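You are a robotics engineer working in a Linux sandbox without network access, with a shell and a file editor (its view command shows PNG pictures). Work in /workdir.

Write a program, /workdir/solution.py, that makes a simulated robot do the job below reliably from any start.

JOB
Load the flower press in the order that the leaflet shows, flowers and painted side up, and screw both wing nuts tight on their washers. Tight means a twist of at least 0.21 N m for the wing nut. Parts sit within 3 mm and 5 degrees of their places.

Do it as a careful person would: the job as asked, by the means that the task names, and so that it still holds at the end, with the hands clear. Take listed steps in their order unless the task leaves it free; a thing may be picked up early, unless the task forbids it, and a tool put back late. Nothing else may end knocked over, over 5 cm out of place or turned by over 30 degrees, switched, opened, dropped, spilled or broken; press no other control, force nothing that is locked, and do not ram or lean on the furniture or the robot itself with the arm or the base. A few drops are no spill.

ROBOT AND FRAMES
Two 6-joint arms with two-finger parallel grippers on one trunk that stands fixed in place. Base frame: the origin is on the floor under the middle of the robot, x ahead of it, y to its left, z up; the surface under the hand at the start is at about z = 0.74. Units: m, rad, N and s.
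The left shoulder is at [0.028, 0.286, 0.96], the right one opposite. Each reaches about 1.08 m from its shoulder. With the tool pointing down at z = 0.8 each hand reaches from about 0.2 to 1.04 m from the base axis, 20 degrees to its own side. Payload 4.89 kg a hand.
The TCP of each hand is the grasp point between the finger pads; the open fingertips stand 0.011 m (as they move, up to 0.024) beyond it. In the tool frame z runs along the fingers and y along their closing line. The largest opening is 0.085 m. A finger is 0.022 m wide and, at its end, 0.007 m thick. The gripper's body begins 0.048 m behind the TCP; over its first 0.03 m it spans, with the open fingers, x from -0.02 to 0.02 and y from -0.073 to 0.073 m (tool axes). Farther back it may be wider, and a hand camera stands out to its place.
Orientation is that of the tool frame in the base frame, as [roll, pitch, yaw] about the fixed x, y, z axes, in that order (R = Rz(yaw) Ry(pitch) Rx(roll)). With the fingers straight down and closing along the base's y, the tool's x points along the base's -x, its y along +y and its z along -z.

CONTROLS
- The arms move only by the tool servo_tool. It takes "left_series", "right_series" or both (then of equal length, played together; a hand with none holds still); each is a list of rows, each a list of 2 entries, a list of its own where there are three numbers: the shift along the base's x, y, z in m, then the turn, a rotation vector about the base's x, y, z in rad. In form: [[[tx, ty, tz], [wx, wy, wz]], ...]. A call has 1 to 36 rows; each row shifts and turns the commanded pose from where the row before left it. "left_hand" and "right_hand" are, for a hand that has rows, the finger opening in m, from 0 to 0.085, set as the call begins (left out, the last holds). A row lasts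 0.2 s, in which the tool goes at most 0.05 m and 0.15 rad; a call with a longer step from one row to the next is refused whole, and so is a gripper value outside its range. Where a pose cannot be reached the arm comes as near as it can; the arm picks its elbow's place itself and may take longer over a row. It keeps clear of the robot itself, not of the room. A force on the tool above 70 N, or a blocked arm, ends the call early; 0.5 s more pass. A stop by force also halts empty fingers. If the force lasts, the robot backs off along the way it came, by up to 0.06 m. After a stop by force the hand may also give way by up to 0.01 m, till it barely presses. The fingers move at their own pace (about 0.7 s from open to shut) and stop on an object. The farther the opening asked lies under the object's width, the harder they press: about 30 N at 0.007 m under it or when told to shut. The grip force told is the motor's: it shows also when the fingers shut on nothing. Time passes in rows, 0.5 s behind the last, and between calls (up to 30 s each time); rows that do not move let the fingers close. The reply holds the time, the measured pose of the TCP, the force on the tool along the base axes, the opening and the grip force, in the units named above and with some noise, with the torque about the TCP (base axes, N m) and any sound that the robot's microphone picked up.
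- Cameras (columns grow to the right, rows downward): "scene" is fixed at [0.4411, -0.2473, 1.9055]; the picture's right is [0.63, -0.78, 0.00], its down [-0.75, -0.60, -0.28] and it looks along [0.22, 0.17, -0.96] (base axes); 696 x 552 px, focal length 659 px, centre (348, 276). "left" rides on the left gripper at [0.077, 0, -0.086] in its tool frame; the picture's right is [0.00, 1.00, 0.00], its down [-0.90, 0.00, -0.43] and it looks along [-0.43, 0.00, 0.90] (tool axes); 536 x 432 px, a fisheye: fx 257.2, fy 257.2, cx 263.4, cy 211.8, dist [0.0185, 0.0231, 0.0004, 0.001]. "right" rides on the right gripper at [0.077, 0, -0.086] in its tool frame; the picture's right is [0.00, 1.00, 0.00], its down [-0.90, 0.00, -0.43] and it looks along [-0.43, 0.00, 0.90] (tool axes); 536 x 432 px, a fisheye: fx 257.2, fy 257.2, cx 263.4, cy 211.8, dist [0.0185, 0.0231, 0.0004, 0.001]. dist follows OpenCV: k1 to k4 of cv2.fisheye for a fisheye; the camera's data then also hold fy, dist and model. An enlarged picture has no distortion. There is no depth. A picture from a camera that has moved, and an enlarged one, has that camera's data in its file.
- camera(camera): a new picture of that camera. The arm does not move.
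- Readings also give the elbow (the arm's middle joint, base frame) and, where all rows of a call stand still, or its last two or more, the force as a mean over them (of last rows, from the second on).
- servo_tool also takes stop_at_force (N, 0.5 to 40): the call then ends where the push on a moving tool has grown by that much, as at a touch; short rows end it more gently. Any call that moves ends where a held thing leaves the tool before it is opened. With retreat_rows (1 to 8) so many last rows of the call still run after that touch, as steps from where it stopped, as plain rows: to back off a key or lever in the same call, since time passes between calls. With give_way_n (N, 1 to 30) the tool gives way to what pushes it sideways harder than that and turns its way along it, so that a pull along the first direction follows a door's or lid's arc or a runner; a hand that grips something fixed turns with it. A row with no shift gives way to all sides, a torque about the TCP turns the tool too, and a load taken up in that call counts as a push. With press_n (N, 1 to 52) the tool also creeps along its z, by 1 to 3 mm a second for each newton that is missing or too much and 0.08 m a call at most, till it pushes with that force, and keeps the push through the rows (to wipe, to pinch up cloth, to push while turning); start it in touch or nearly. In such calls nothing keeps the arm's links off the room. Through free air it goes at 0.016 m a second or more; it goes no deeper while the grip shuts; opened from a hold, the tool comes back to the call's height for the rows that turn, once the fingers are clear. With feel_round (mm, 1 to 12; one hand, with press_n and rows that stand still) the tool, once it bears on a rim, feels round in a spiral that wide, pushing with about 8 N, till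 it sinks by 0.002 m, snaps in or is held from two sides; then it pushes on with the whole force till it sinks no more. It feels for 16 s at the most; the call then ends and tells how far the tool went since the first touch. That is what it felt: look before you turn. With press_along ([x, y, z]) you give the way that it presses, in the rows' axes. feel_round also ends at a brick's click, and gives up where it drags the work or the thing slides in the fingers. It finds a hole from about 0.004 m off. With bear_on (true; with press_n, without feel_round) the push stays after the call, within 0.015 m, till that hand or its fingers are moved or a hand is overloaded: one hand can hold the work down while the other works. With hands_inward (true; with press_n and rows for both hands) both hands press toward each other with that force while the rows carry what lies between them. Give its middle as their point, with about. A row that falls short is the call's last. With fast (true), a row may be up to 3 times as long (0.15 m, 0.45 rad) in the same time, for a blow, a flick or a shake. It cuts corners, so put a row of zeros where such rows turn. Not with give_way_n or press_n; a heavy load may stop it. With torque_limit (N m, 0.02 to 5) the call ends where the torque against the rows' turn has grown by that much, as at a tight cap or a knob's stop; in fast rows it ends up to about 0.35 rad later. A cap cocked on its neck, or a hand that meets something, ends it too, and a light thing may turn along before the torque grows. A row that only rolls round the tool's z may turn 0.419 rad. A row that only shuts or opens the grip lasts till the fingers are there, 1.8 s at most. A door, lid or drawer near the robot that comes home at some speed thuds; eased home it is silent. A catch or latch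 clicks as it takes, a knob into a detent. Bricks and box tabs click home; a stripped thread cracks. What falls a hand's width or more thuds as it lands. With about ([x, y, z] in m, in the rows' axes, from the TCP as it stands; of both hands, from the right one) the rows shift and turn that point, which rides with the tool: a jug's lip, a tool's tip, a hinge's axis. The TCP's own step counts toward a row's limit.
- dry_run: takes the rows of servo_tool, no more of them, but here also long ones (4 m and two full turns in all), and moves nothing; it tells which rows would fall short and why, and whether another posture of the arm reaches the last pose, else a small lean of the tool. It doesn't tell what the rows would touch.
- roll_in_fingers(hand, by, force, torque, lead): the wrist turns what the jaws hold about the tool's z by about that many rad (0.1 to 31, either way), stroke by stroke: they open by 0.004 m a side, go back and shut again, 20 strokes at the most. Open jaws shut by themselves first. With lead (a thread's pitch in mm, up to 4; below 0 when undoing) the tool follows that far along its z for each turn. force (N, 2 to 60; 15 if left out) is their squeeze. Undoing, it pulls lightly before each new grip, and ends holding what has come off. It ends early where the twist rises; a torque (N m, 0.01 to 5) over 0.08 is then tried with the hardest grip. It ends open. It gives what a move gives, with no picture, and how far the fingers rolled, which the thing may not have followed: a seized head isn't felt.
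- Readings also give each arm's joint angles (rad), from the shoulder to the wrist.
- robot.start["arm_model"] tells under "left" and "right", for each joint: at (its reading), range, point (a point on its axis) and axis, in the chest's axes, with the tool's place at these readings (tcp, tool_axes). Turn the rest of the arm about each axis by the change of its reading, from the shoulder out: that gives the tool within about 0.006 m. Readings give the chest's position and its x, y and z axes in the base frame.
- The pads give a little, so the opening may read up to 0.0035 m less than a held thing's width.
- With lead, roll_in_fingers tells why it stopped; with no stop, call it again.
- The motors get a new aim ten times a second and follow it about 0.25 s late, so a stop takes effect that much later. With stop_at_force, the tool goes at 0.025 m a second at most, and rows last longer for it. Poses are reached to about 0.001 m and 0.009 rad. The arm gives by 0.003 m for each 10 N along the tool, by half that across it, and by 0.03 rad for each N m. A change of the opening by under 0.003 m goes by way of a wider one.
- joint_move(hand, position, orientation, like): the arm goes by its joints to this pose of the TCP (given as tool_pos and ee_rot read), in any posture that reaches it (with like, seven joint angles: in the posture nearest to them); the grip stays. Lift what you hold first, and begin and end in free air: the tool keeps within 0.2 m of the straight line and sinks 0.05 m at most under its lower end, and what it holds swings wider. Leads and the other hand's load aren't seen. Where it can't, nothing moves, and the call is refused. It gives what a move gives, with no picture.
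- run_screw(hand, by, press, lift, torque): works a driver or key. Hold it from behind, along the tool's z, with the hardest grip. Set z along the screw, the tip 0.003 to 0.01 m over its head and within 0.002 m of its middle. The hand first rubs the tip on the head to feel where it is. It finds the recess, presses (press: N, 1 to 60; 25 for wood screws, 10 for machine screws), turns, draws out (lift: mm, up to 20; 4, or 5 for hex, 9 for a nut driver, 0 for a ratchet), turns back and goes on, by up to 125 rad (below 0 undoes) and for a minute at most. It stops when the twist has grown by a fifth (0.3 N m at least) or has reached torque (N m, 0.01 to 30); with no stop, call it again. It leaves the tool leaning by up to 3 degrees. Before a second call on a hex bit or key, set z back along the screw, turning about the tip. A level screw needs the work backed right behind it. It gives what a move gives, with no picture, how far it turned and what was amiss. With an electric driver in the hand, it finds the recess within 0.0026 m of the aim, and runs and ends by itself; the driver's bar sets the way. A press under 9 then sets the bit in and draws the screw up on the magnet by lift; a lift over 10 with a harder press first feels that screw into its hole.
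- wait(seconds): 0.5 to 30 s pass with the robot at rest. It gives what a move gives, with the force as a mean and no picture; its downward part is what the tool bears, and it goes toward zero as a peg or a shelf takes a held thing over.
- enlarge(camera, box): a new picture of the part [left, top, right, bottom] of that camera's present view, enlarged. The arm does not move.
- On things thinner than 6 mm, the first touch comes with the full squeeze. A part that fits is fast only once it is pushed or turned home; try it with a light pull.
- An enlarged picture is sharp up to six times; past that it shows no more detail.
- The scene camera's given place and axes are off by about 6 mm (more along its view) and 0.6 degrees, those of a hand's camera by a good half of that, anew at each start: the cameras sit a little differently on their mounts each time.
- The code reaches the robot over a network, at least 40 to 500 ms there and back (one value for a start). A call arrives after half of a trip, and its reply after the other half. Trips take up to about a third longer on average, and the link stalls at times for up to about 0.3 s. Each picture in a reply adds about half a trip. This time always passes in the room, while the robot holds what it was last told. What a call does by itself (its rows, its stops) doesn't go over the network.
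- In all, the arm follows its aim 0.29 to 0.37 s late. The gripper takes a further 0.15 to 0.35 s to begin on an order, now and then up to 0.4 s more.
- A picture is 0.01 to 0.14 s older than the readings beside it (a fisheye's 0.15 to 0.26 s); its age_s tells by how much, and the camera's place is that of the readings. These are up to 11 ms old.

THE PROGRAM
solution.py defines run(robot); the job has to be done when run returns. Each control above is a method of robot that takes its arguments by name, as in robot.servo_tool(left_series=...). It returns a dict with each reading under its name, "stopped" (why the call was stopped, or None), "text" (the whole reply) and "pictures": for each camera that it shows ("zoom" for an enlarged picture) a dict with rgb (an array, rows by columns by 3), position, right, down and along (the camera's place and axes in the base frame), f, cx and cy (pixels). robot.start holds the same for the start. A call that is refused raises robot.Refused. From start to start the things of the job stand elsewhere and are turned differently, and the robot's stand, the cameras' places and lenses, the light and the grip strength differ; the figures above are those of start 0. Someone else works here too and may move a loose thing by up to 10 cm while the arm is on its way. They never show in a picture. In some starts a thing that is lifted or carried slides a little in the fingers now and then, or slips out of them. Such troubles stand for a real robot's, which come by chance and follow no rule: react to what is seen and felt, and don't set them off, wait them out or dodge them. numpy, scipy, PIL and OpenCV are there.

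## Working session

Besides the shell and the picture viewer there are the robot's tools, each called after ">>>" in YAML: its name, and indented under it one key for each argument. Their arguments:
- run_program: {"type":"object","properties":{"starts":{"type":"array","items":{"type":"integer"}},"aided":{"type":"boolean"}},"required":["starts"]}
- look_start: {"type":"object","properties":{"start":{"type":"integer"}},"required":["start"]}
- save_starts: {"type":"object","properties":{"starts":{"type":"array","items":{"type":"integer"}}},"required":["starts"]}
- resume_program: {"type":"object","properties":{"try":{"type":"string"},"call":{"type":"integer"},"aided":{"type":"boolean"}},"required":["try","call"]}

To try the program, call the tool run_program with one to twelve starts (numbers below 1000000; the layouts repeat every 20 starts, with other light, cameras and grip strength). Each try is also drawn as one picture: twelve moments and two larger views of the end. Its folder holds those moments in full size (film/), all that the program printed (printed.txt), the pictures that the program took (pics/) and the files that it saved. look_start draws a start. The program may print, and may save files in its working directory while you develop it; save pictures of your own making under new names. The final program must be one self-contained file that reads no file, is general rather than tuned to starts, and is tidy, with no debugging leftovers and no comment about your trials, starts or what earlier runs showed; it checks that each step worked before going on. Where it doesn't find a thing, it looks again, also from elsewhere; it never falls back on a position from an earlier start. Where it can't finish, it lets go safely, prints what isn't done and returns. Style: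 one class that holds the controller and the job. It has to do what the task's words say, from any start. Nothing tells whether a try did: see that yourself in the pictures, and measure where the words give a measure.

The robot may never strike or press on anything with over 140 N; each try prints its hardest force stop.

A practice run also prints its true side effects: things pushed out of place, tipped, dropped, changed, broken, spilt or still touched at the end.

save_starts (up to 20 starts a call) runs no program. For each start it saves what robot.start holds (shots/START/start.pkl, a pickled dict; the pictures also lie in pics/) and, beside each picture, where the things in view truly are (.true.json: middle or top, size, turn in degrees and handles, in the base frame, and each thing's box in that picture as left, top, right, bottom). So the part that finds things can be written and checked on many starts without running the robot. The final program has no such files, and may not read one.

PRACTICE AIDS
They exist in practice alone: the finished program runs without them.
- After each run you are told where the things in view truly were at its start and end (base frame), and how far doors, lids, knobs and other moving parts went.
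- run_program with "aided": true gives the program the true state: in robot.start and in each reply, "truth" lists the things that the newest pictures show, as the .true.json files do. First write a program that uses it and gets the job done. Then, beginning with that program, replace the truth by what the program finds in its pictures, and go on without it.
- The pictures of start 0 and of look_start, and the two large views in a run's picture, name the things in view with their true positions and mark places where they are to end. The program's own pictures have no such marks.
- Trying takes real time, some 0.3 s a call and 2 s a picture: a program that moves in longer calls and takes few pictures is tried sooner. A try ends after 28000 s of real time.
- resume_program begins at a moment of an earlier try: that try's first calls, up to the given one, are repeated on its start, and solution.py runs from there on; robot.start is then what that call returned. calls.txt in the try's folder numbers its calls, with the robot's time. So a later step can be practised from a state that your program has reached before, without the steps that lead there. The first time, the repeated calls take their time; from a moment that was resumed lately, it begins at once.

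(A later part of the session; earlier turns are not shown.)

```bash
cd /workdir; sed -n 1,420p dev/main.py
```

```text
"""Load the flower press in the leaflet's order and screw both wing nuts tight."""
import time
from collections import namedtuple
from contextlib import suppress
from itertools import islice, product

import cv2
import numpy as np
from scipy.spatial.transform import Rotation

# Steps 2 to 9 of the leaflet, from the bottom up; washers and wing nuts follow.
LAYERS = ("spacer", "flower blotter", "pink blotter", "spacer",
          "flower blotter", "pink blotter", "spacer", "top board")

# The kit's measures (m). A thing's pose is that of its top face, a nut's that of its hub's top.
TABLE_Z = 0.74
BASE_SIZE = (0.190, 0.090)
BASE_Z = TABLE_Z + 0.016
BASE_BEVEL = 0.0006
BOLT_X = 0.070
BOLT_LENGTH = 0.0445
BOLT_TIP_RADIUS = 0.002
SHEET_SIZE = (0.168, 0.054)
SHEET_HOLE_RADIUS = 0.00375
WASHER_RADIUS = 0.00895
HUB_RADIUS = 0.00646
BORE_RADIUS = 0.00336
NUT_SIZE = (0.031, 0.003)
WING_WIDTH = 0.0028
WING_CORNERS = ((0.0155, 0.001), (0.0161, 0.00725), (0.0138, 0.00935), (0.0103, 0.0094))
THICKNESS = {"spacer": 0.004, "flower blotter": 0.002, "pink blotter": 0.002, "top board": 0.009,
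             "washer": 0.0016, "wing nut": 0.008}
TRAY_REST_Z = TABLE_Z + 0.0215
LOOSE_Z = TABLE_Z + 0.013

WOOD_EDGE = np.array([1.0, 0.0, -1.0])

# Screwing: the twist aimed at (N m), the push that keeps the base from turning along (N), the headings
# between which the wrist strokes, and the openings at which the fingers drive the wings and pass round them.
TWIST = 0.36
HOLD_DOWN = 22
STROKE_START, STROKE_END = 1.75, -1.65
SLOT, ROUND_WINGS = 0.0045, 0.044

SIDE = {"left": 1, "right": -1}
REACH = 0.895
FARTHEST = 0.86
TRAVEL_Z = 0.845
ARM_GIVE = 0.0003
STILL = [[0.0, 0.0, 0.0], [0.0, 0.0, 0.0]]
FINGERS_DOWN = np.diag([-1.0, 1, -1, 1])
FIXED = 1e-6
ALL_YAWS = np.radians(np.arange(-90, 90, 3))

Edges = namedtuple("Edges", "points part pixels across found")


class Setback(Exception):
    """A step did not go as it should and has to be started afresh."""


# ---------------------------------------------------------------- geometry

def frame(position=(0, 0, 0), yaw=0.0):
    return nudge(np.r_[position, 0, 0, yaw])


def nudge(step):
    """The pose given by a shift and a rotation vector."""
    pose = np.eye(4)
    pose[:3, :3] = cv2.Rodrigues(np.array(step[3:6], float))[0]
    pose[:3, 3] = step[:3]
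    return pose


def tipping(roll=0.0, pitch=0.0):
    return nudge((0, 0, 0, roll, pitch, 0))


def tool_frame(position, yaw=0.0):
    """Fingers down, closing across the heading yaw, the camera behind them."""
    return frame(position, yaw) @ FINGERS_DOWN


def eye_over(point, tool_z, yaw=0.0):
    """The tool pose at that height that puts the camera straight over a point."""
    return tool_frame((point[0] + 0.077 * np.cos(yaw), point[1] + 0.077 * np.sin(yaw), tool_z), yaw)


def step_between(start, end):
    """Shift and rotation vector, in base axes, that lead from one pose to another."""
    turn = Rotation.from_matrix(end[:3, :3] @ start[:3, :3].T).as_rotvec()
    return np.r_[end[:3, 3] - start[:3, 3], turn]


def shifted(pose, shift):
    return frame(shift) @ pose


def at_height(pose, z):
    return shifted(pose, (0, 0, z - pose[2, 3]))


def apply(pose, points):
    return np.asarray(points) @ pose[:3, :3].T + pose[:3, 3]


def inverse(pose):
    return np.linalg.inv(pose)


def distance(one, other):
    return np.linalg.norm(one[:3, 3] - other[:3, 3])


def yaw_of(pose):
    return np.arctan2(pose[1, 0], pose[0, 0])


def heading_of(tool):
    return yaw_of(-tool)


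def tilt_of(pose):
    return np.arccos(min(1.0, abs(pose[2, 2])))


def facing(pose, yaw):
    """A symmetric thing's pose, turned half round if it then points nearer to yaw."""
    return pose if np.cos(yaw_of(pose) - yaw) >= 0 else pose @ frame(yaw=np.pi)


def fingertip(opening):
    """How far the fingertips stand beyond the TCP."""
    return np.interp(opening, [0.018, 0.032, 0.054, 0.068, 0.085], [0.0243, 0.0232, 0.0201, 0.0166, 0.011])


def rows_through(poses, pace):
    """Rows that lead from pose to pose in straight lines, by at most pace (m) each."""
    rows = []
    for start, end in zip(poses, poses[1:]):
        step = step_between(start, end)
        count = int(np.ceil(max(1, np.linalg.norm(step[:3]) / pace, np.linalg.norm(step[3:]) / 0.14)))
        rows += [(step / count).reshape(2, 3).tolist()] * count
    return rows


def rising_row(rise):
    return [[[0.0, 0.0, float(rise)], [0.0, 0.0, 0.0]]]


def rolling_rows(angle, pace):
    count = int(np.ceil(max(1, abs(angle) / pace)))
    return [[[0.0, 0.0, 0.0], [0.0, 0.0, float(angle / count)]]] * count


# ---------------------------------------------------------------- pictures

def project(view, points, camera=None):
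    """Pixels at which a view shows points of the base frame."""
    camera = view["camera"] if camera is None else camera
    x, y, z = np.moveaxis((np.asarray(points) - camera[:3, 3]) @ camera[:3, :3], -1, 0)
    if view["dist"] is None:
        scale = 1 / np.maximum(z, 1e-6)
    else:
        radius = np.hypot(x, y)
        angle = np.arctan2(radius, z)
        scale = angle * np.polyval(np.r_[view["dist"][::-1], 1], angle ** 2) / np.maximum(radius, 1e-12)
    return np.stack([x * scale, y * scale], -1) * view["focal"] + view["centre"]


def sample(image, pixels):
    pixels = np.asarray(pixels, np.float32)
    return cv2.remap(image, pixels[..., 0], pixels[..., 1], cv2.INTER_LINEAR)


def covered(view, pose, size=SHEET_SIZE):
    """The view with one more rectangle that hides what lies behind it."""
    return dict(view, covers=view["covers"] + [(pose, size)])


def in_sight(view, points, margin=3):
    """Which points lie in the picture, behind neither the gripper nor a cover."""
    pixels = project(view, points)
    height, width = view["image"].shape[:2]
    clear = np.all((pixels > margin) & (pixels < np.array([width, height]) - 1 - margin), -1)
    if view["dist"] is not None:
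        clear &= np.linalg.norm(pixels - view["centre"], axis=-1) < 0.535 * width
    to_tool = inverse(view["tool"])
    eye = apply(to_tool, view["camera"][:3, 3])
    ray = apply(to_tool, points) - eye
    spare = 0.55 / view["focal"][0]
    for x in (0.011 + spare, 0.0, -0.011 - spare):
        share = (x - eye[0]) / np.minimum(ray[..., 0], -1e-9)
        y, z = np.abs(eye[1] + share * ray[..., 1]), eye[2] + share * ray[..., 2]
        finger = (z < fingertip(view["opening"]) + spare) & (y > view["opening"] / 2 - spare) & (y < 0.08)
        clear &= ~((share < 1) & (finger | (z < -0.052)))
    for pose, size in view["covers"]:
        eye = apply(inverse(pose), view["camera"][:3, 3])
        ray = apply(inverse(pose), points) - eye
        hit = eye[:2] - ray[..., :2] * (eye[2] / np.minimum(ray[..., 2:], -1e-9))
        clear &= np.any(np.abs(hit) > np.array(size) / 2 + 0.0008, -1)
    return clear


def tones(rgb):
    """Lightness, redness and yellowness of each pixel; the grey table has none of the last two."""
    logs = np.log(rgb + 6)
    return logs.mean(-1), logs[..., 0] - logs[..., 1], logs[..., 1] - logs[..., 2]


def grey_gains(rgb):
    """The gains that make a picture's table a mid grey: the commonest hue, cooler ones preferred to wood."""
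    height, width = rgb.shape[:2]
    part = rgb[:height * 3 // 5, width // 5:-width // 5].astype(np.float32)
    light, red, yellow = tones(part)
    bright = light > 4.3
    hues = np.linspace(-0.3, 0.3, 61)
    counts = np.histogram2d(red[bright], yellow[bright], [np.r_[hues - 0.005, 0.305]] * 2)[0]
    counts = cv2.GaussianBlur(counts, (0, 0), 1.5) * np.exp(-(hues[:, None] + hues) / 0.2)
    row, column = np.unravel_index(counts.argmax(), counts.shape)
    grey = bright & (np.hypot(red - hues[row], yellow - hues[column]) < 0.06)
    return (145 / np.median(part[grey], axis=0)).astype(np.float32)


def exposure(rgb):
    """How much brighter than usual the grey in a picture is."""
    light, red, yellow = tones(rgb[::3, ::3])
    grey = (np.abs(red) < 0.1) & (np.abs(yellow) < 0.1) & (light > 4.4)
    return np.exp(np.median(light[grey])) / 156 if grey.mean() > 0.1 else 1.0


def likeness(rgb, kind):
    """How much each pixel looks like the top of that kind of thing, from 0 to 1."""
    light, red, yellow = tones(rgb)
    if kind == "spacer":
        return np.exp(-(red - 0.31) ** 2 / (2 * 0.07 ** 2) - (yellow - 0.36) ** 2 / (2 * 0.13 ** 2))
    if kind == "pink blotter":
        return np.clip((red - 0.08) / 0.08, 0, 1) * np.clip((0.05 - yellow) / 0.08, 0, 1) * (yellow > -0.35)
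    if kind == "base":
        return np.clip((red - 0.1) / 0.1, 0, 1) * np.clip((yellow - 0.08) / 0.1, 0, 1)
    if kind == "top board":
        return np.clip(-7.4 * red - 0.4, 0, 1) * (yellow > 0.05)
    if kind == "wing nut":
        return np.clip((yellow - 0.6 * np.abs(red)) / 0.5, 0, 1) * (red > -0.05) * (light > 3.3)
    grey = np.exp(-(red ** 2 + yellow ** 2) / (2 * 0.1 ** 2))
    if kind == "flower blotter":
        petal = ((yellow < -0.25) | (yellow > 0.8)) & (light > 4)
        return np.maximum(grey * np.clip((light - 4.9) / 0.35, 0, 1), petal)
    return grey


def plan_view(view, near, reach, pixel):
    """A level square round near, as if seen from straight above: its places, their colours and which of them show."""
    half = round(reach / pixel)
    steps = np.arange(-half, half + 1) * pixel
    places = np.stack(np.broadcast_arrays(steps[None, :], steps[:, None], 0.0), -1) + near
    rgb = sample(view["image"], project(view, places))
    return places, rgb, in_sight(view, places) & (rgb.max(-1) > 30)


def peaks(scores, yaws, places, radius, size, least):
    """The poses and scores of a plan view's best places within a radius, each clear of those before it."""
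    middle = places[len(places) // 2, len(places) // 2]
    scores[(np.linalg.norm(places - middle, axis=-1) > radius) | (places[..., 0] > FARTHEST)] = 0
    while scores.max() > least:
        _, peak, _, (column, row) = cv2.minMaxLoc(scores)
        pose = frame(places[row, column], yaws[row, column])
        yield pose, peak
        scores[np.all(np.abs(apply(inverse(pose), places)[..., :2]) < np.add(size, 0.01) * 0.7, -1)] = 0


def find_rings(view, kind, near, radius, pixel, least):
    """Washers or nuts round near, by their round rim and bore and by their colour, the clearest first."""
    def mean(layer, weights, phases=1):
        return cv2.filter2D(layer.astype(np.float32), -1, (weights * phases / weights.sum()).astype(np.float32))

    rim, faint, telling = (WASHER_RADIUS, 0.03, 0.3) if kind == "washer" else (HUB_RADIUS, 0.08, 1.0)
    places, rgb, seen = plan_view(view, near, radius + 0.02, pixel)
    logs = np.log(rgb + 20)
    slopes = (cv2.Sobel(logs, -1, 1, 0) + 1j * cv2.Sobel(logs, -1, 0, 1)) / (8000 * pixel)
    lines = seen * (slopes ** 2).sum(-1) / ((np.abs(slopes) ** 2).sum(-1) + faint ** 2)
    steps = np.arange(-round(0.02 / pixel), round(0.02 / pixel) + 1) * pixel
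    out, angle = np.hypot(steps[None, :], steps[:, None]), np.arctan2(steps[:, None], steps[None, :])
    colour = telling * np.where(seen, likeness(rgb, kind), 1)
    scores = mean(colour, out < rim) - mean(colour, (out > rim + 0.003) & (out < 0.02))
    for share, edge, blur in ((0.65, rim, 0.0012), (0.35, BORE_RADIUS, 0.0008)):
        ring = np.exp(-0.5 * ((out - edge) / blur) ** 2)
        scores += share * (mean(lines.real, ring, np.cos(2 * angle)) + mean(lines.imag, ring, np.sin(2 * angle)))
    return peaks(scores * (mean(seen, out < rim + 0.003) > 0.8), 0 * scores, places, radius, (0.018, 0.018), least)


def find_rectangles(view, kind, size, near, radius, yaws, pixel, least):
    """Level rectangles round near that stand out in their kind's colour, the clearest first.

    Of the base only the margin counts that the stack leaves free, and it has the table round it.
    """
    def box_sum(layers, size):
        box = tuple(2 * round(side / pixel / 2 - 0.5) + 1 for side in size)
        return cv2.boxFilter(layers, -1, box, normalize=False), np.prod(box)

    places, rgb, seen = plan_view(view, near, radius + 0.6 * size[0] + 0.01, pixel)
    half = len(places) // 2
    inside = likeness(rgb, kind)
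    around = 1 - likeness(rgb, "table") if kind == "base" else inside
    layers = np.dstack([inside * seen, seen, around * seen]).astype(np.float32)
    best, best_yaw = np.zeros(seen.shape, np.float32), np.zeros(seen.shape)
    for yaw in yaws:
        turn = cv2.getRotationMatrix2D((half, half), np.degrees(yaw), 1)
        turned = cv2.warpAffine(layers, turn, seen.shape)
        inner, inner_area = box_sum(turned, size)
        ring, ring_area = box_sum(turned, np.add(size, 0.016))
        ring, ring_area = ring - inner, ring_area - inner_area
        if kind == "base":
            stack, stack_area = box_sum(turned, SHEET_SIZE)
            inner, inner_area = inner - stack, inner_area - stack_area
        contrast = (inner[..., 0] / np.maximum(inner[..., 1], 0.8 * inner_area)
                    - ring[..., 2] / np.maximum(ring[..., 1], 1)) * (ring[..., 1] > 0.5 * ring_area)
        contrast = cv2.warpAffine(contrast.astype(np.float32), turn, seen.shape,
                                  flags=cv2.INTER_LINEAR | cv2.WARP_INVERSE_MAP)
        best_yaw[contrast > best] = yaw
        best = np.maximum(best, contrast)
    return peaks(best, best_yaw, places, radius, size, least)


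# ---------------------------------------------------------------- outlines
# An outline is a list of parts for a given eye; a part holds points with their
# outward and lengthwise directions.

def rectangle_sides(size, z=0.0):
    sides = []
    for sign in (-1, 1):
        sides.append([(x, sign * size[1] / 2, z, 0, sign, 0, 1, 0, 0)
                      for x in np.linspace(-1, 1, 41) * (size[0] / 2 - 0.006)])
        sides.append([(sign * size[0] / 2, y, z, sign, 0, 0, 0, 1, 0)
                      for y in np.linspace(-1, 1, 21) * (size[1] / 2 - 0.006)])
    return [np.reshape(side, (-1, 3, 3)) for side in sides]


def circle(radius, count, centre=(0, 0, 0), hole=False):
    angle = (np.arange(count) + 0.5) * 2 * np.pi / count
    out = np.c_[np.cos(angle), np.sin(angle), 0 * angle]
    return np.stack([centre + radius * out, -out if hole else out, np.cross([0, 0, 1], out)], 1)


def faces(part, eye):
    """Where the wall under an edge is turned to the eye."""
    return np.sum((eye - part[:, 0]) * part[:, 1], -1) > 0


def base_outline(eye):
    return [side[~faces(side, eye)] for side in rectangle_sides(np.array(BASE_SIZE) - BASE_BEVEL, -BASE_BEVEL)]


def sheet_outline(kind):
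    """Sides and holes. A blotter's wall has the colour of its top, so there the lower edge shows."""
    def outline(eye):
        parts = rectangle_sides(SHEET_SIZE) + [circle(SHEET_HOLE_RADIUS, 16, (x, 0, 0), hole=True)
                                               for x in (-BOLT_X, BOLT_X)]
        for part in parts:
            part[faces(part, eye), 0, 2] = -THICKNESS[kind] * ("blotter" in kind)
        return parts
    return outline


def bolt_outline(eye):
    return np.split(circle(BOLT_TIP_RADIUS, 32), 4)


def washer_outline(eye):
    parts = []
    for top in (circle(WASHER_RADIUS, 64), circle(BORE_RADIUS, 32, hole=True)):
        top[faces(top, eye), 0, 2] = -THICKNESS["washer"]
        parts += [top[top[:, 0, 0] < 0], top[top[:, 0, 0] > 0]]
    return parts


def nut_outline(eye):
    """From above: the hub's rim to both sides of the wings, the bore and the wings' flanks."""
    rim = circle(HUB_RADIUS, 48)
    flanks = [(end * x, side * WING_WIDTH / 2, 0.007, 0, side, 0, 1, 0, 0)
              for end, side, x in product((-1, 1), (-1, 1), np.linspace(0.009, 0.0145, 5))]
    return [rim[rim[:, 0, 1] > 0.0025], rim[rim[:, 0, 1] < -0.0025],
            circle(BORE_RADIUS, 24, hole=True), np.reshape(flanks, (-1, 3, 3))]


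def held_nut_outline(eye):
    """What shows between shut fingers: the corners of both wings and the hub's foot."""
    def corners(end, chosen):
        return np.reshape([(end * x, y, z, end, 0, 0, 0, 1, 0)
                           for x, z in chosen for y in (-0.0005, 0, 0.0005)], (-1, 3, 3))
    foot = circle(HUB_RADIUS, 64, (0, 0, -THICKNESS["wing nut"]))
    return [corners(-1, WING_CORNERS[:3]), corners(1, WING_CORNERS[2:]),
            foot[(foot[:, 0, 0] < -0.003) & (np.abs(foot[:, 0, 1]) > 0.0022)]]


# ---------------------------------------------------------------- edge fitting

def find_edges(view, outline, pose, reach, falling=None):
    """Look across an outline for the picture's edges, reach pixels to either side.

    With falling, only edges count where that mix of colours drops outward.
    Returns None if too little of the outline is in sight.
    """
    parts = outline(apply(inverse(pose), view["camera"][:3, 3]))
    edge, part = np.concatenate(parts), np.repeat(np.arange(len(parts)), [len(part) for part in parts])
    shown = in_sight(view, apply(pose, edge[:, 0]), reach + 3)
    edge, part = edge[shown], part[shown]
    if len(edge) < 12:
        return None
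    pixels = project(view, apply(pose, edge[:, 0]))
    outward, along = (project(view, apply(pose, edge[:, 0] + 1e-4 * edge[:, k])) - pixels for k in (1, 2))
    along /= np.linalg.norm(along, axis=1, keepdims=True)
    across = along[:, ::-1] * [1, -1]
    across *= np.where(np.sum(across * outward, 1, keepdims=True) < 0, -1, 1)
    steps = np.arange(-reach - 1.5, reach + 1.6, 0.5)
    lines = pixels[:, None] + across[:, None] * steps[:, None]
    profile = sum(sample(view["smooth"], lines + k * along[:, None]) for k in (-1.2, 0, 1.2)) / 3
    slope, steps = profile[:, 4:] - profile[:, :-4], steps[3:-3]
    strength = np.linalg.norm(slope, axis=2) if falling is None else np.maximum(-slope @ falling, 0)
```

```bash
cd /workdir; sed -n 420,820p dev/main.py
```

```text
    strength = np.linalg.norm(slope, axis=2) if falling is None else np.maximum(-slope @ falling, 0)
    before, here, after = strength[:, :-2], strength[:, 1:-1], strength[:, 2:]
    merit = np.sqrt(here) * (here >= before) * (here > after) * np.exp(-0.5 * (steps / reach) ** 2)
    pick = np.arange(len(edge)), np.argmax(merit, 1)
    bend = np.minimum(before[pick] - 2 * here[pick] + after[pick], -1e-6)
    offset = steps[pick[1]] + 0.25 * (before[pick] - after[pick]) / bend
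    return Edges(edge[:, 0], part, pixels + across * offset[:, None], across, (merit[pick] > 0) & (here[pick] > 6))


def edge_misses(view, edges, pose, camera=None):
    """How many pixels the outline at a pose lies beside each edge that was found."""
    beside = project(view, apply(pose, edges.points), camera) - edges.pixels
    return np.sum(beside * edges.across, 1)[edges.found]


def robust_solve(misses, spread, scale, start=0.0):
    """The step that makes misses small, outliers aside, each part kept to about its spread."""
    spread = np.asarray(spread, float)
    step = start / spread
    for _ in range(5):
        miss = misses(step * spread)
        slopes = np.stack([(misses((step + 1e-3 * unit) * spread) - miss) / 1e-3
                           for unit in np.eye(len(step))], 1)
        weighted = slopes.T / (scale ** 2 + miss ** 2)
        step -= np.linalg.solve(weighted @ slopes + np.eye(len(step)), weighted @ miss + step)
    return step * spread


def fit_outline(view, outline, start, spread, reaches, falling=None, parts=3):
    """Move a pose till its outline lies on the picture's edges.

    Returns the pose and its support: the mean share that lies on edges, over the parts in sight,
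    of which there should be at least so many.
    """
    pose, step = start, np.zeros(6)
    for reach in reaches:
        edges = find_edges(view, outline, pose, reach, falling)
        if edges is None or edges.found.sum() < 12:
            return start, 0.0
        step = robust_solve(lambda step: edge_misses(view, edges, start @ nudge(step)), spread, reach / 5, step)
        pose = start @ nudge(step)
    on_edge = np.abs(edge_misses(view, edges, pose)) < (0.7 if view["dist"] is not None else 1.2)
    counts = np.bincount(edges.part)
    shares = np.bincount(edges.part[edges.found], on_edge, len(counts))[counts >= 6] / counts[counts >= 6]
    return pose, shares.sum() / max(len(shares), parts)


def best_fit(view, outline, starts, spread, reaches, parts=3):
    """The best supported of the fits from several starts; a later one has to be clearly better."""
    best = (starts[0], 0.0)
    for start in starts:
        fit = fit_outline(view, outline, start, spread, reaches, parts=parts)
        if fit[1] > best[1] + 0.06:
            best = fit
        if best[1] > 0.82:
            break
    return best


def face_colour(view, kind, sheet):
    """How much a sheet's face, along both its sides, has the colour of its kind."""
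    face = apply(sheet, [(x, y, 0) for x in np.linspace(-0.06, 0.06, 25) for y in (-0.022, -0.017, 0.017, 0.022)])
    return likeness(sample(view["image"], project(view, face)[None]), kind).mean()


def tipped(view, pose):
    """Poses of a sheet that look much like this level one: lower or higher, and aslant."""
    ray = pose[:3, 3] - view["camera"][:3, 3]
    slants = product((0, -0.3, 0.3, -0.65, 0.65), (0, -0.12, 0.12, -0.28, 0.28), (0, -0.008, -0.018, 0.012, 0.025))
    return [shifted(pose, ray * rise / ray[2]) @ tipping(roll, pitch) for roll, pitch, rise in slants]


def fit_sheet(view, kind, rough):
    """A sheet's pose and support, from a level guess. One that lies aslant or partly hidden takes a wider search."""
    outline, spread = sheet_outline(kind), [0.004, 0.004, 0.008, 0.06, 0.05, 0.04]
    starts = [pose for y in (0, -0.011, 0.011) for pose in tipped(view, rough @ frame((0, y, 0)))]
    sheet, support = best_fit(view, outline, starts, spread, (7, 5, 3, 2), 5)
    if support < 0.82:
        starts = [sheet] + tipped(view, frame(sheet[:3, 3], yaw_of(sheet)))
        return best_fit(view, outline, starts, spread, (4, 3, 2), 5)
    return sheet, support


def slid(pose, shifts, sinks, pitches):
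    """Poses that a held thing may have slid to, the nearest first."""
    slides = sorted(product(shifts, sinks, pitches), key=lambda s: abs(s[0]) + abs(s[1]) + 0.03 * abs(s[2]))
    return [pose @ nudge((x, 0, -z, 0, pitch, 0)) for x, z, pitch in slides]


class FlowerPress:
    """The controller and the job. One hand works at a time while the other waits aside."""

    def __init__(self, robot):
        self.robot = robot
        self.state = robot.start
        self.hand = "left"
        self.mount = {hand: np.eye(4) for hand in SIDE}
        self.balance = {hand: grey_gains(robot.start["pictures"][hand]["rgb"]) for hand in SIDE}
        self.base = None
        self.stack = 0.0
        self.held = None
        self.source = None
        self.trail = None
        self.spoilt = []
        self.right_edge = 0.0

    def note(self, *words):
        pass

    # ------------------------------------------------------------ moving

    def reading(self, name):
        return self.state[f"{self.hand}_{name}"]

    def tool(self):
        pose = frame(self.reading("tool_pos"))
        pose[:3, :3] = Rotation.from_euler("xyz", self.reading("ee_rot")).as_matrix()
        return pose

    def from_shoulder(self, pose, hand):
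        """The level way from an arm's first axis to a pose."""
        axis = np.add(self.robot.start["arm_model"][hand]["point"][0], self.robot.start["chest position"])
        return pose[:2, 3] - axis[:2]

    def stretch(self, pose, hand):
        return np.linalg.norm(self.from_shoulder(pose, hand))

    def wall_lean(self, pose):
        """The lean that keeps the forearm off the wall, where the tool goes farther to the right than the sheets lay."""
        return tipping(-np.clip(5 * (self.right_edge - pose[1, 3]), 0, 0.45))

    def servo(self, rows, grip=None, **options):
        """Play rows; returns why they were stopped, or None."""
        if grip is not None:
            options[self.hand + "_hand"] = float(grip)
        for first in range(0, len(rows), 36):
            self.state = self.robot.servo_tool(**{self.hand + "_series": rows[first:first + 36]}, **options)
            if self.state["stopped"]:
                self.note("stopped:", self.state["stopped"][:90], self.reading("tool_pos"))
                break
        if self.held is not None and "left the tool" in (self.state["stopped"] or ""):
            self.lose_hold()
        return self.state["stopped"]

    def move(self, *poses, pace=0.04, grip=None):
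        """Go through free air in straight lines."""
        stopped = self.servo(rows_through([self.tool(), *poses], pace) + [STILL], grip)
        if stopped or distance(self.tool(), poses[-1]) > 0.012:
            raise Setback(stopped or "a pose is out of reach")

    def travel(self, pose, grip=None):
        """Go to a pose by way of a height at which nothing stands in the way."""
        if self.tool()[2, 3] < TRAVEL_Z - 0.008:
            self.move(at_height(self.tool(), TRAVEL_Z), pace=0.025)
        here, high = self.tool(), at_height(pose, max(TRAVEL_Z, pose[2, 3]))
        route = [high, pose] if pose[2, 3] < TRAVEL_Z else [pose]
        if abs(heading_of(here) - heading_of(pose)) > 2.5:
            route.insert(0, tool_frame((here[:3, 3] + high[:3, 3]) / 2, (heading_of(here) + heading_of(pose)) / 2))
        self.move(*route, grip=grip)

    def carry(self, place):
        """Lift the held thing, gently at first, and take it to a place, with the fingertips above the bolts."""
        thing, goal = self.tool() @ self.held, place @ inverse(self.held)
        clear = BASE_Z + BOLT_LENGTH + fingertip(self.reading("width")) + 0.005 + 0.04 * tilt_of(goal)
        place = shifted(place, (0, 0, max(0, clear - goal[2, 3])))
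        free = at_height(thing, np.clip(place[2, 3], thing[2, 3], thing[2, 3] + 0.012))
        high = at_height(thing, max(thing[2, 3], place[2, 3] + 0.06 * tilt_of(thing)))
        half = frame((high[:3, 3] + place[:3, 3]) / 2, (yaw_of(high) + yaw_of(place)) / 2)
        route = [pose @ inverse(self.held) for pose in (thing, free, high, half, place)]
        if self.servo(rows_through(route[:2], 0.006) + rows_through(route[1:], 0.04) + [STILL]):
            raise Setback(self.state["stopped"])

    def advance(self, pose, pace, force):
        """Go straight to a pose or to a touch; returns how far above the pose the tool stays."""
        self.servo(rows_through([self.tool(), pose], pace), stop_at_force=force)
        return self.tool()[2, 3] - pose[2, 3]

    def lower(self, z, pace, force):
        return self.advance(at_height(self.tool(), z), pace, force)

    def settle(self, pose, within, lever=0.0):
        """Correct the aim till the measured tool stands at the pose; lever is the held thing's half length."""
        for attempt in range(8):
            miss = step_between(self.tool(), pose)
            off = np.linalg.norm(miss[:2]) + lever * abs(miss[5])
            arrived = off < within * (1 + attempt / 6) and abs(miss[2]) < 0.0015
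            if arrived or np.linalg.norm(self.reading("wrist_force")) > 4:
                break
            share = 1.0 if np.linalg.norm(miss[:3]) > 0.003 else 0.8
            if self.servo(rows_through([np.eye(4), nudge(share * miss)], 0.02)):
                raise Setback(self.state["stopped"])
        self.note("settled", attempt, np.round(miss * 1000, 1))

    def reach_down(self, pose, clear, opening):
        """Feel down the tool's axis to a pose, taking aim so far before it; returns how far above it the tool stays."""
        above = pose @ frame((0, 0, -clear))
        self.travel(at_height(above, max(TRAVEL_Z, above[2, 3])), opening)
        if self.advance(above, 0.005, 4) < 0.003:
            self.settle(above, 0.0008, 0.04)
            self.advance(pose, 0.003, 3)
        return self.tool()[2, 3] - pose[2, 3]

    def grip(self, opening):
        self.servo([STILL], opening)

    def park(self):
        self.travel(tool_frame((0.46, SIDE[self.hand] * 0.44, 1.0)))

    def use(self, hand):
        if hand != self.hand:
            self.park()
            self.hand = hand

    # ------------------------------------------------------------ looking

    def as_view(self, picture):
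        given = np.eye(4)
        given[:3] = np.c_[picture["right"], picture["down"], picture["along"], picture["position"]]
        image = picture["rgb"].astype(np.float32) * self.balance[self.hand]
        fisheye = picture.get("model") == "fisheye"
        if fisheye:
            image /= exposure(image)
        return {"image": image, "smooth": cv2.GaussianBlur(image, (0, 0), 0.7),
                "given": given, "camera": given @ self.mount[self.hand],
                "focal": np.array([picture["f"], picture.get("fy", picture["f"])]),
                "centre": np.array([picture["cx"], picture["cy"]]) - 0.5,
                "dist": np.array(picture["dist"]) if fisheye else None,
                "tool": self.tool(), "opening": self.reading("width"), "covers": []}

    def look(self):
        time.sleep(0.2)
        self.state = {**self.state, **self.robot.camera(camera=self.hand)}
        return self.as_view(self.state["pictures"][self.hand])

    def look_from(self, pose):
        """A view from a pose, or from as near to it as the arm reaches; an empty hand opens wide."""
        way = self.from_shoulder(pose, self.hand)
        beyond = max(0, np.linalg.norm(way) - REACH + 0.3 * (pose[2, 3] - TRAVEL_Z))
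        self.travel(shifted(pose, np.r_[-beyond * way / np.linalg.norm(way), 0]), 0.085 if self.held is None else None)
        return self.look()

    def look_closely(self, view, point, half=45):
        """An enlarged picture of a point that the view shows."""
        height, width = view["image"].shape[:2]
        x, y = np.clip(project(view, point), half, [width - half, height - half]).astype(int).tolist()
        reply = self.robot.enlarge(camera=self.hand, box=[x - half, y - half, x + half, y + half])
        return self.as_view(reply["pictures"]["zoom"])

    # ------------------------------------------------------------ the base

    def top(self, above=0.0):
        """The pose of the stack's top face, or of a place above it."""
        return self.base @ frame((0, 0, self.stack + above))

    def bolt(self, end):
        return self.base @ frame((end * BOLT_X, 0, BOLT_LENGTH))

    def fit_base(self, view, pose, sides, sink=FIXED, reaches=(10, 6, 3, 2)):
        """The base's pose near a guess, or None unless so many of its sides show there."""
        view = covered(view, pose @ frame((0, 0, self.stack)))
        pose, support = fit_outline(view, base_outline, pose, [0.004, 0.004, sink, FIXED, FIXED, 0.04],
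                                    reaches, WOOD_EDGE, sides)
        self.note("base", np.round(pose[:3, 3], 4), round(yaw_of(pose), 4), "support", round(support, 2), sides)
        return pose if support > 0.7 else None

    def spot_base(self, view, rough, sides):
        """The base's pose within a few centimetres of a rough one, or None."""
        yaws = yaw_of(rough) + np.radians(np.arange(-6, 7, 2))
        for pose, _ in find_rectangles(view, "base", BASE_SIZE, rough[:3, 3], 0.03, yaws, 0.002, 0.3):
            return self.fit_base(view, pose, sides, 0.005)
        return None

    def look_over(self, base, x):
        """A view from straight above a point of the base's middle line, the base across the picture."""
        heading = yaw_of(facing(base @ frame(yaw=np.pi / 2), 0.6 * SIDE[self.hand]))
        return self.look_from(eye_over(apply(base, (x, 0, 0)), TRAVEL_Z + 0.005, heading))

    def search_base(self):
        """Look over the table for the base and make sure of both its ends from close by."""
        for x, y in ((0.63, 0.0), (0.47, 0.0), (0.72, 0.0), (0.62, 0.14), (0.62, -0.14), (0.45, 0.14), (0.45, -0.14)):
            view = self.look_from(eye_over((x, y), 1.0))
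            found = find_rectangles(view, "base", BASE_SIZE, np.array([x, y, BASE_Z]), 0.28, ALL_YAWS, 0.002, 0.45)
            for pose, contrast in islice(found, 2):
                self.note("base contrast", round(contrast, 2))
                pose = facing(pose, 0.0 if self.base is None else yaw_of(self.base))
                pose = self.spot_base(self.look_over(pose, -BOLT_X), pose, 3)
                if pose is not None and self.fit_base(self.look_over(pose, BOLT_X), pose, 3, 0.005) is not None:
                    self.base = at_height(pose, BASE_Z)
                    return
        raise Setback("the press base is not in sight")

    def calibrate(self, hand):
        """Find how a hand's camera sits on its mount, from views of the base from several sides."""
        self.use(hand)
        self.search_base()
        sightings = []
        for yaw, back, tool_z in ((1.45, 0.03, 0.85), (0.7, 0.05, 0.94), (0.0, 0.05, 0.87),
                                  (-0.7, 0.0, 0.93), (-1.45, 0.02, 0.85)):
            view = self.look_from(eye_over(self.base[:3, 3], tool_z, yaw * SIDE[hand]) @ frame((back, 0, 0)))
            pose = self.spot_base(view, self.base, 2)
            if pose is None:
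                raise Setback("the press base has moved")
            sightings.append((view, find_edges(view, base_outline, pose, 2, WOOD_EDGE)))

        def misses(step):
            base = self.base @ frame(step[6:9], step[9])
            return np.concatenate([edge_misses(view, edges, base, view["given"] @ nudge(step))
                                   for view, edges in sightings])

        spread = [0.005] * 3 + [0.007] * 3 + [0.01, 0.01, 0.00005, 0.05]
        step = np.zeros(len(spread))
        for scale in (10, 2, 0.5, 0.3):
            step = robust_solve(misses, spread, scale, step)
        self.note("calibration", self.hand, np.round(step * 1000, 2), "median miss", np.median(np.abs(misses(step))), np.mean(np.abs(misses(step)) < 0.6))
        if np.mean(np.abs(misses(step)) < 0.6) < 0.85:
            raise Setback("the views of the press base do not agree")
        self.mount[hand] = nudge(step)
        self.base = self.base @ frame((step[6], step[7], 0), step[9])

    def inspect(self, x):
        """Measure the base from above a point of it, searching for it if it has moved; returns the view."""
        for _ in range(2):
            view = self.look_over(self.base, x)
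            pose = self.fit_base(view, self.base, 3)
            if pose is not None:
                self.base = pose
                return view
            self.search_base()
        raise Setback("the press base cannot be measured")

    def measure_bolt(self, end):
        view = self.inspect(end * BOLT_X)
        rough = self.bolt(end)
        starts = [shifted(rough, (x, y, 0)) for x, y in product((0, -0.0012, 0.0012), repeat=2)]
        tip, support = best_fit(self.look_closely(view, rough[:3, 3]), bolt_outline, starts,
                                [0.001, 0.001, FIXED, FIXED, FIXED, FIXED], (8, 5, 3), 4)
        self.note("bolt", np.round(tip[:3, 3], 4), np.round((tip - rough)[:3, 3] * 1000, 2), "support", round(support, 2))
        return (tip if support > 0.7 else rough)[:3, 3]

    # ------------------------------------------------------------ finding loose things

    def spot(self, view, kind, near, radius):
        """Rough poses of loose things of a kind round the point near, the likeliest first."""
        close = radius < 0.1
        if kind in LAYERS:
            found = find_rectangles(view, kind, SHEET_SIZE, near, radius, ALL_YAWS, 0.002, 0.3 if close else 0.4)
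        else:
            rings = find_rings(view, kind, near, radius, 0.0005 if close else 0.001, 0.4 if kind == "washer" else 0.5)
            found = ((self.grounded(view, kind, pose), score) for pose, score in rings)
            found = ((pose, score) for pose, score in found if not self.on_bolt(pose)
                     and pose[1, 3] > self.right_edge - (0.2 if score > 0.8 else 0.05))
        found = list(islice(found, 3))
        self.note(kind, [(np.round(p[:3, 3], 3).tolist(), round(yaw_of(p), 2), round(c, 2)) for p, c in found])
        return [pose for pose, _ in found]

    def grounded(self, view, kind, pose):
        """A washer's or a nut's rough pose, moved along the line of sight onto the press or down to the table."""
        ray = pose[:3, 3] - view["camera"][:3, 3]
        for z, size in ((BASE_Z + self.stack, SHEET_SIZE), (BASE_Z, BASE_SIZE)):
            moved = shifted(pose, ray * (z + THICKNESS[kind] - pose[2, 3]) / ray[2])
            if np.all(np.abs((inverse(self.base) @ moved)[:2, 3]) < np.array(size) / 2):
                return moved
        return shifted(pose, ray * (LOOSE_Z - pose[2, 3]) / ray[2])

    def find(self, kind, hands):
        """Look over the table, first where a part was lost; the hand that finds one stays in use."""
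        level = TRAY_REST_Z + THICKNESS[kind] if kind in LAYERS else LOOSE_Z
        spots = [(hand, (x, SIDE[hand] * y), 1.0, 0.36)
                 for x, y in ((0.57, 0.30), (0.68, 0.26), (0.43, 0.24), (0.55, 0.06)) for hand in hands]
        trail, self.trail = self.trail, None
        if trail is not None:
            spots.insert(0, (self.hand, trail.mean(0), 0.98, 0.26))
        for hand, (x, y), tool_z, radius in spots:
            self.use(hand)
            found = self.spot(self.look_from(eye_over((x, y), tool_z)), kind, np.array([x + 0.03, y, level]), radius)
            if trail is not None:
                found.sort(key=lambda rough: np.linalg.norm(trail - rough[:2, 3], axis=1).min() > 0.04)
            for rough in found:
                if self.stretch(rough, hand) < REACH + 0.02:
                    thing = self.measure_sheet(kind, rough) if kind in LAYERS else self.measure_small(kind, rough)
                    if thing is not None:
                        return thing
        raise Setback(f"no {kind} is in sight")

    def on_bolt(self, pose):
        return any(np.linalg.norm((pose - self.bolt(end))[:2, 3]) < 0.011 for end in (-1, 1))

    def measure_sheet(self, kind, rough):
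        """A sheet from straight above, level or aslant; None if it does not show there."""
        for _ in range(3):
            rough = facing(rough, 0.0)
            view = self.look_from(tool_frame(np.r_[rough[:2, 3], TRAVEL_Z], yaw_of(rough)))
            found = self.spot(view, kind, rough[:3, 3], 0.04)
            if not found:
                return None
            before, rough = rough, facing(found[0], yaw_of(rough))
            if distance(before, rough) < 0.015:
                break
        sheet, support = fit_sheet(view, kind, rough)
        self.note("sheet", np.round(sheet[:3, 3], 4), round(yaw_of(sheet), 3), "tilt", np.round(sheet[2, :2], 3), "support", round(support, 2), "colour", round(face_colour(view, kind, sheet), 2))
        if support < 0.68 or face_colour(view, kind, sheet) < 0.3:
```

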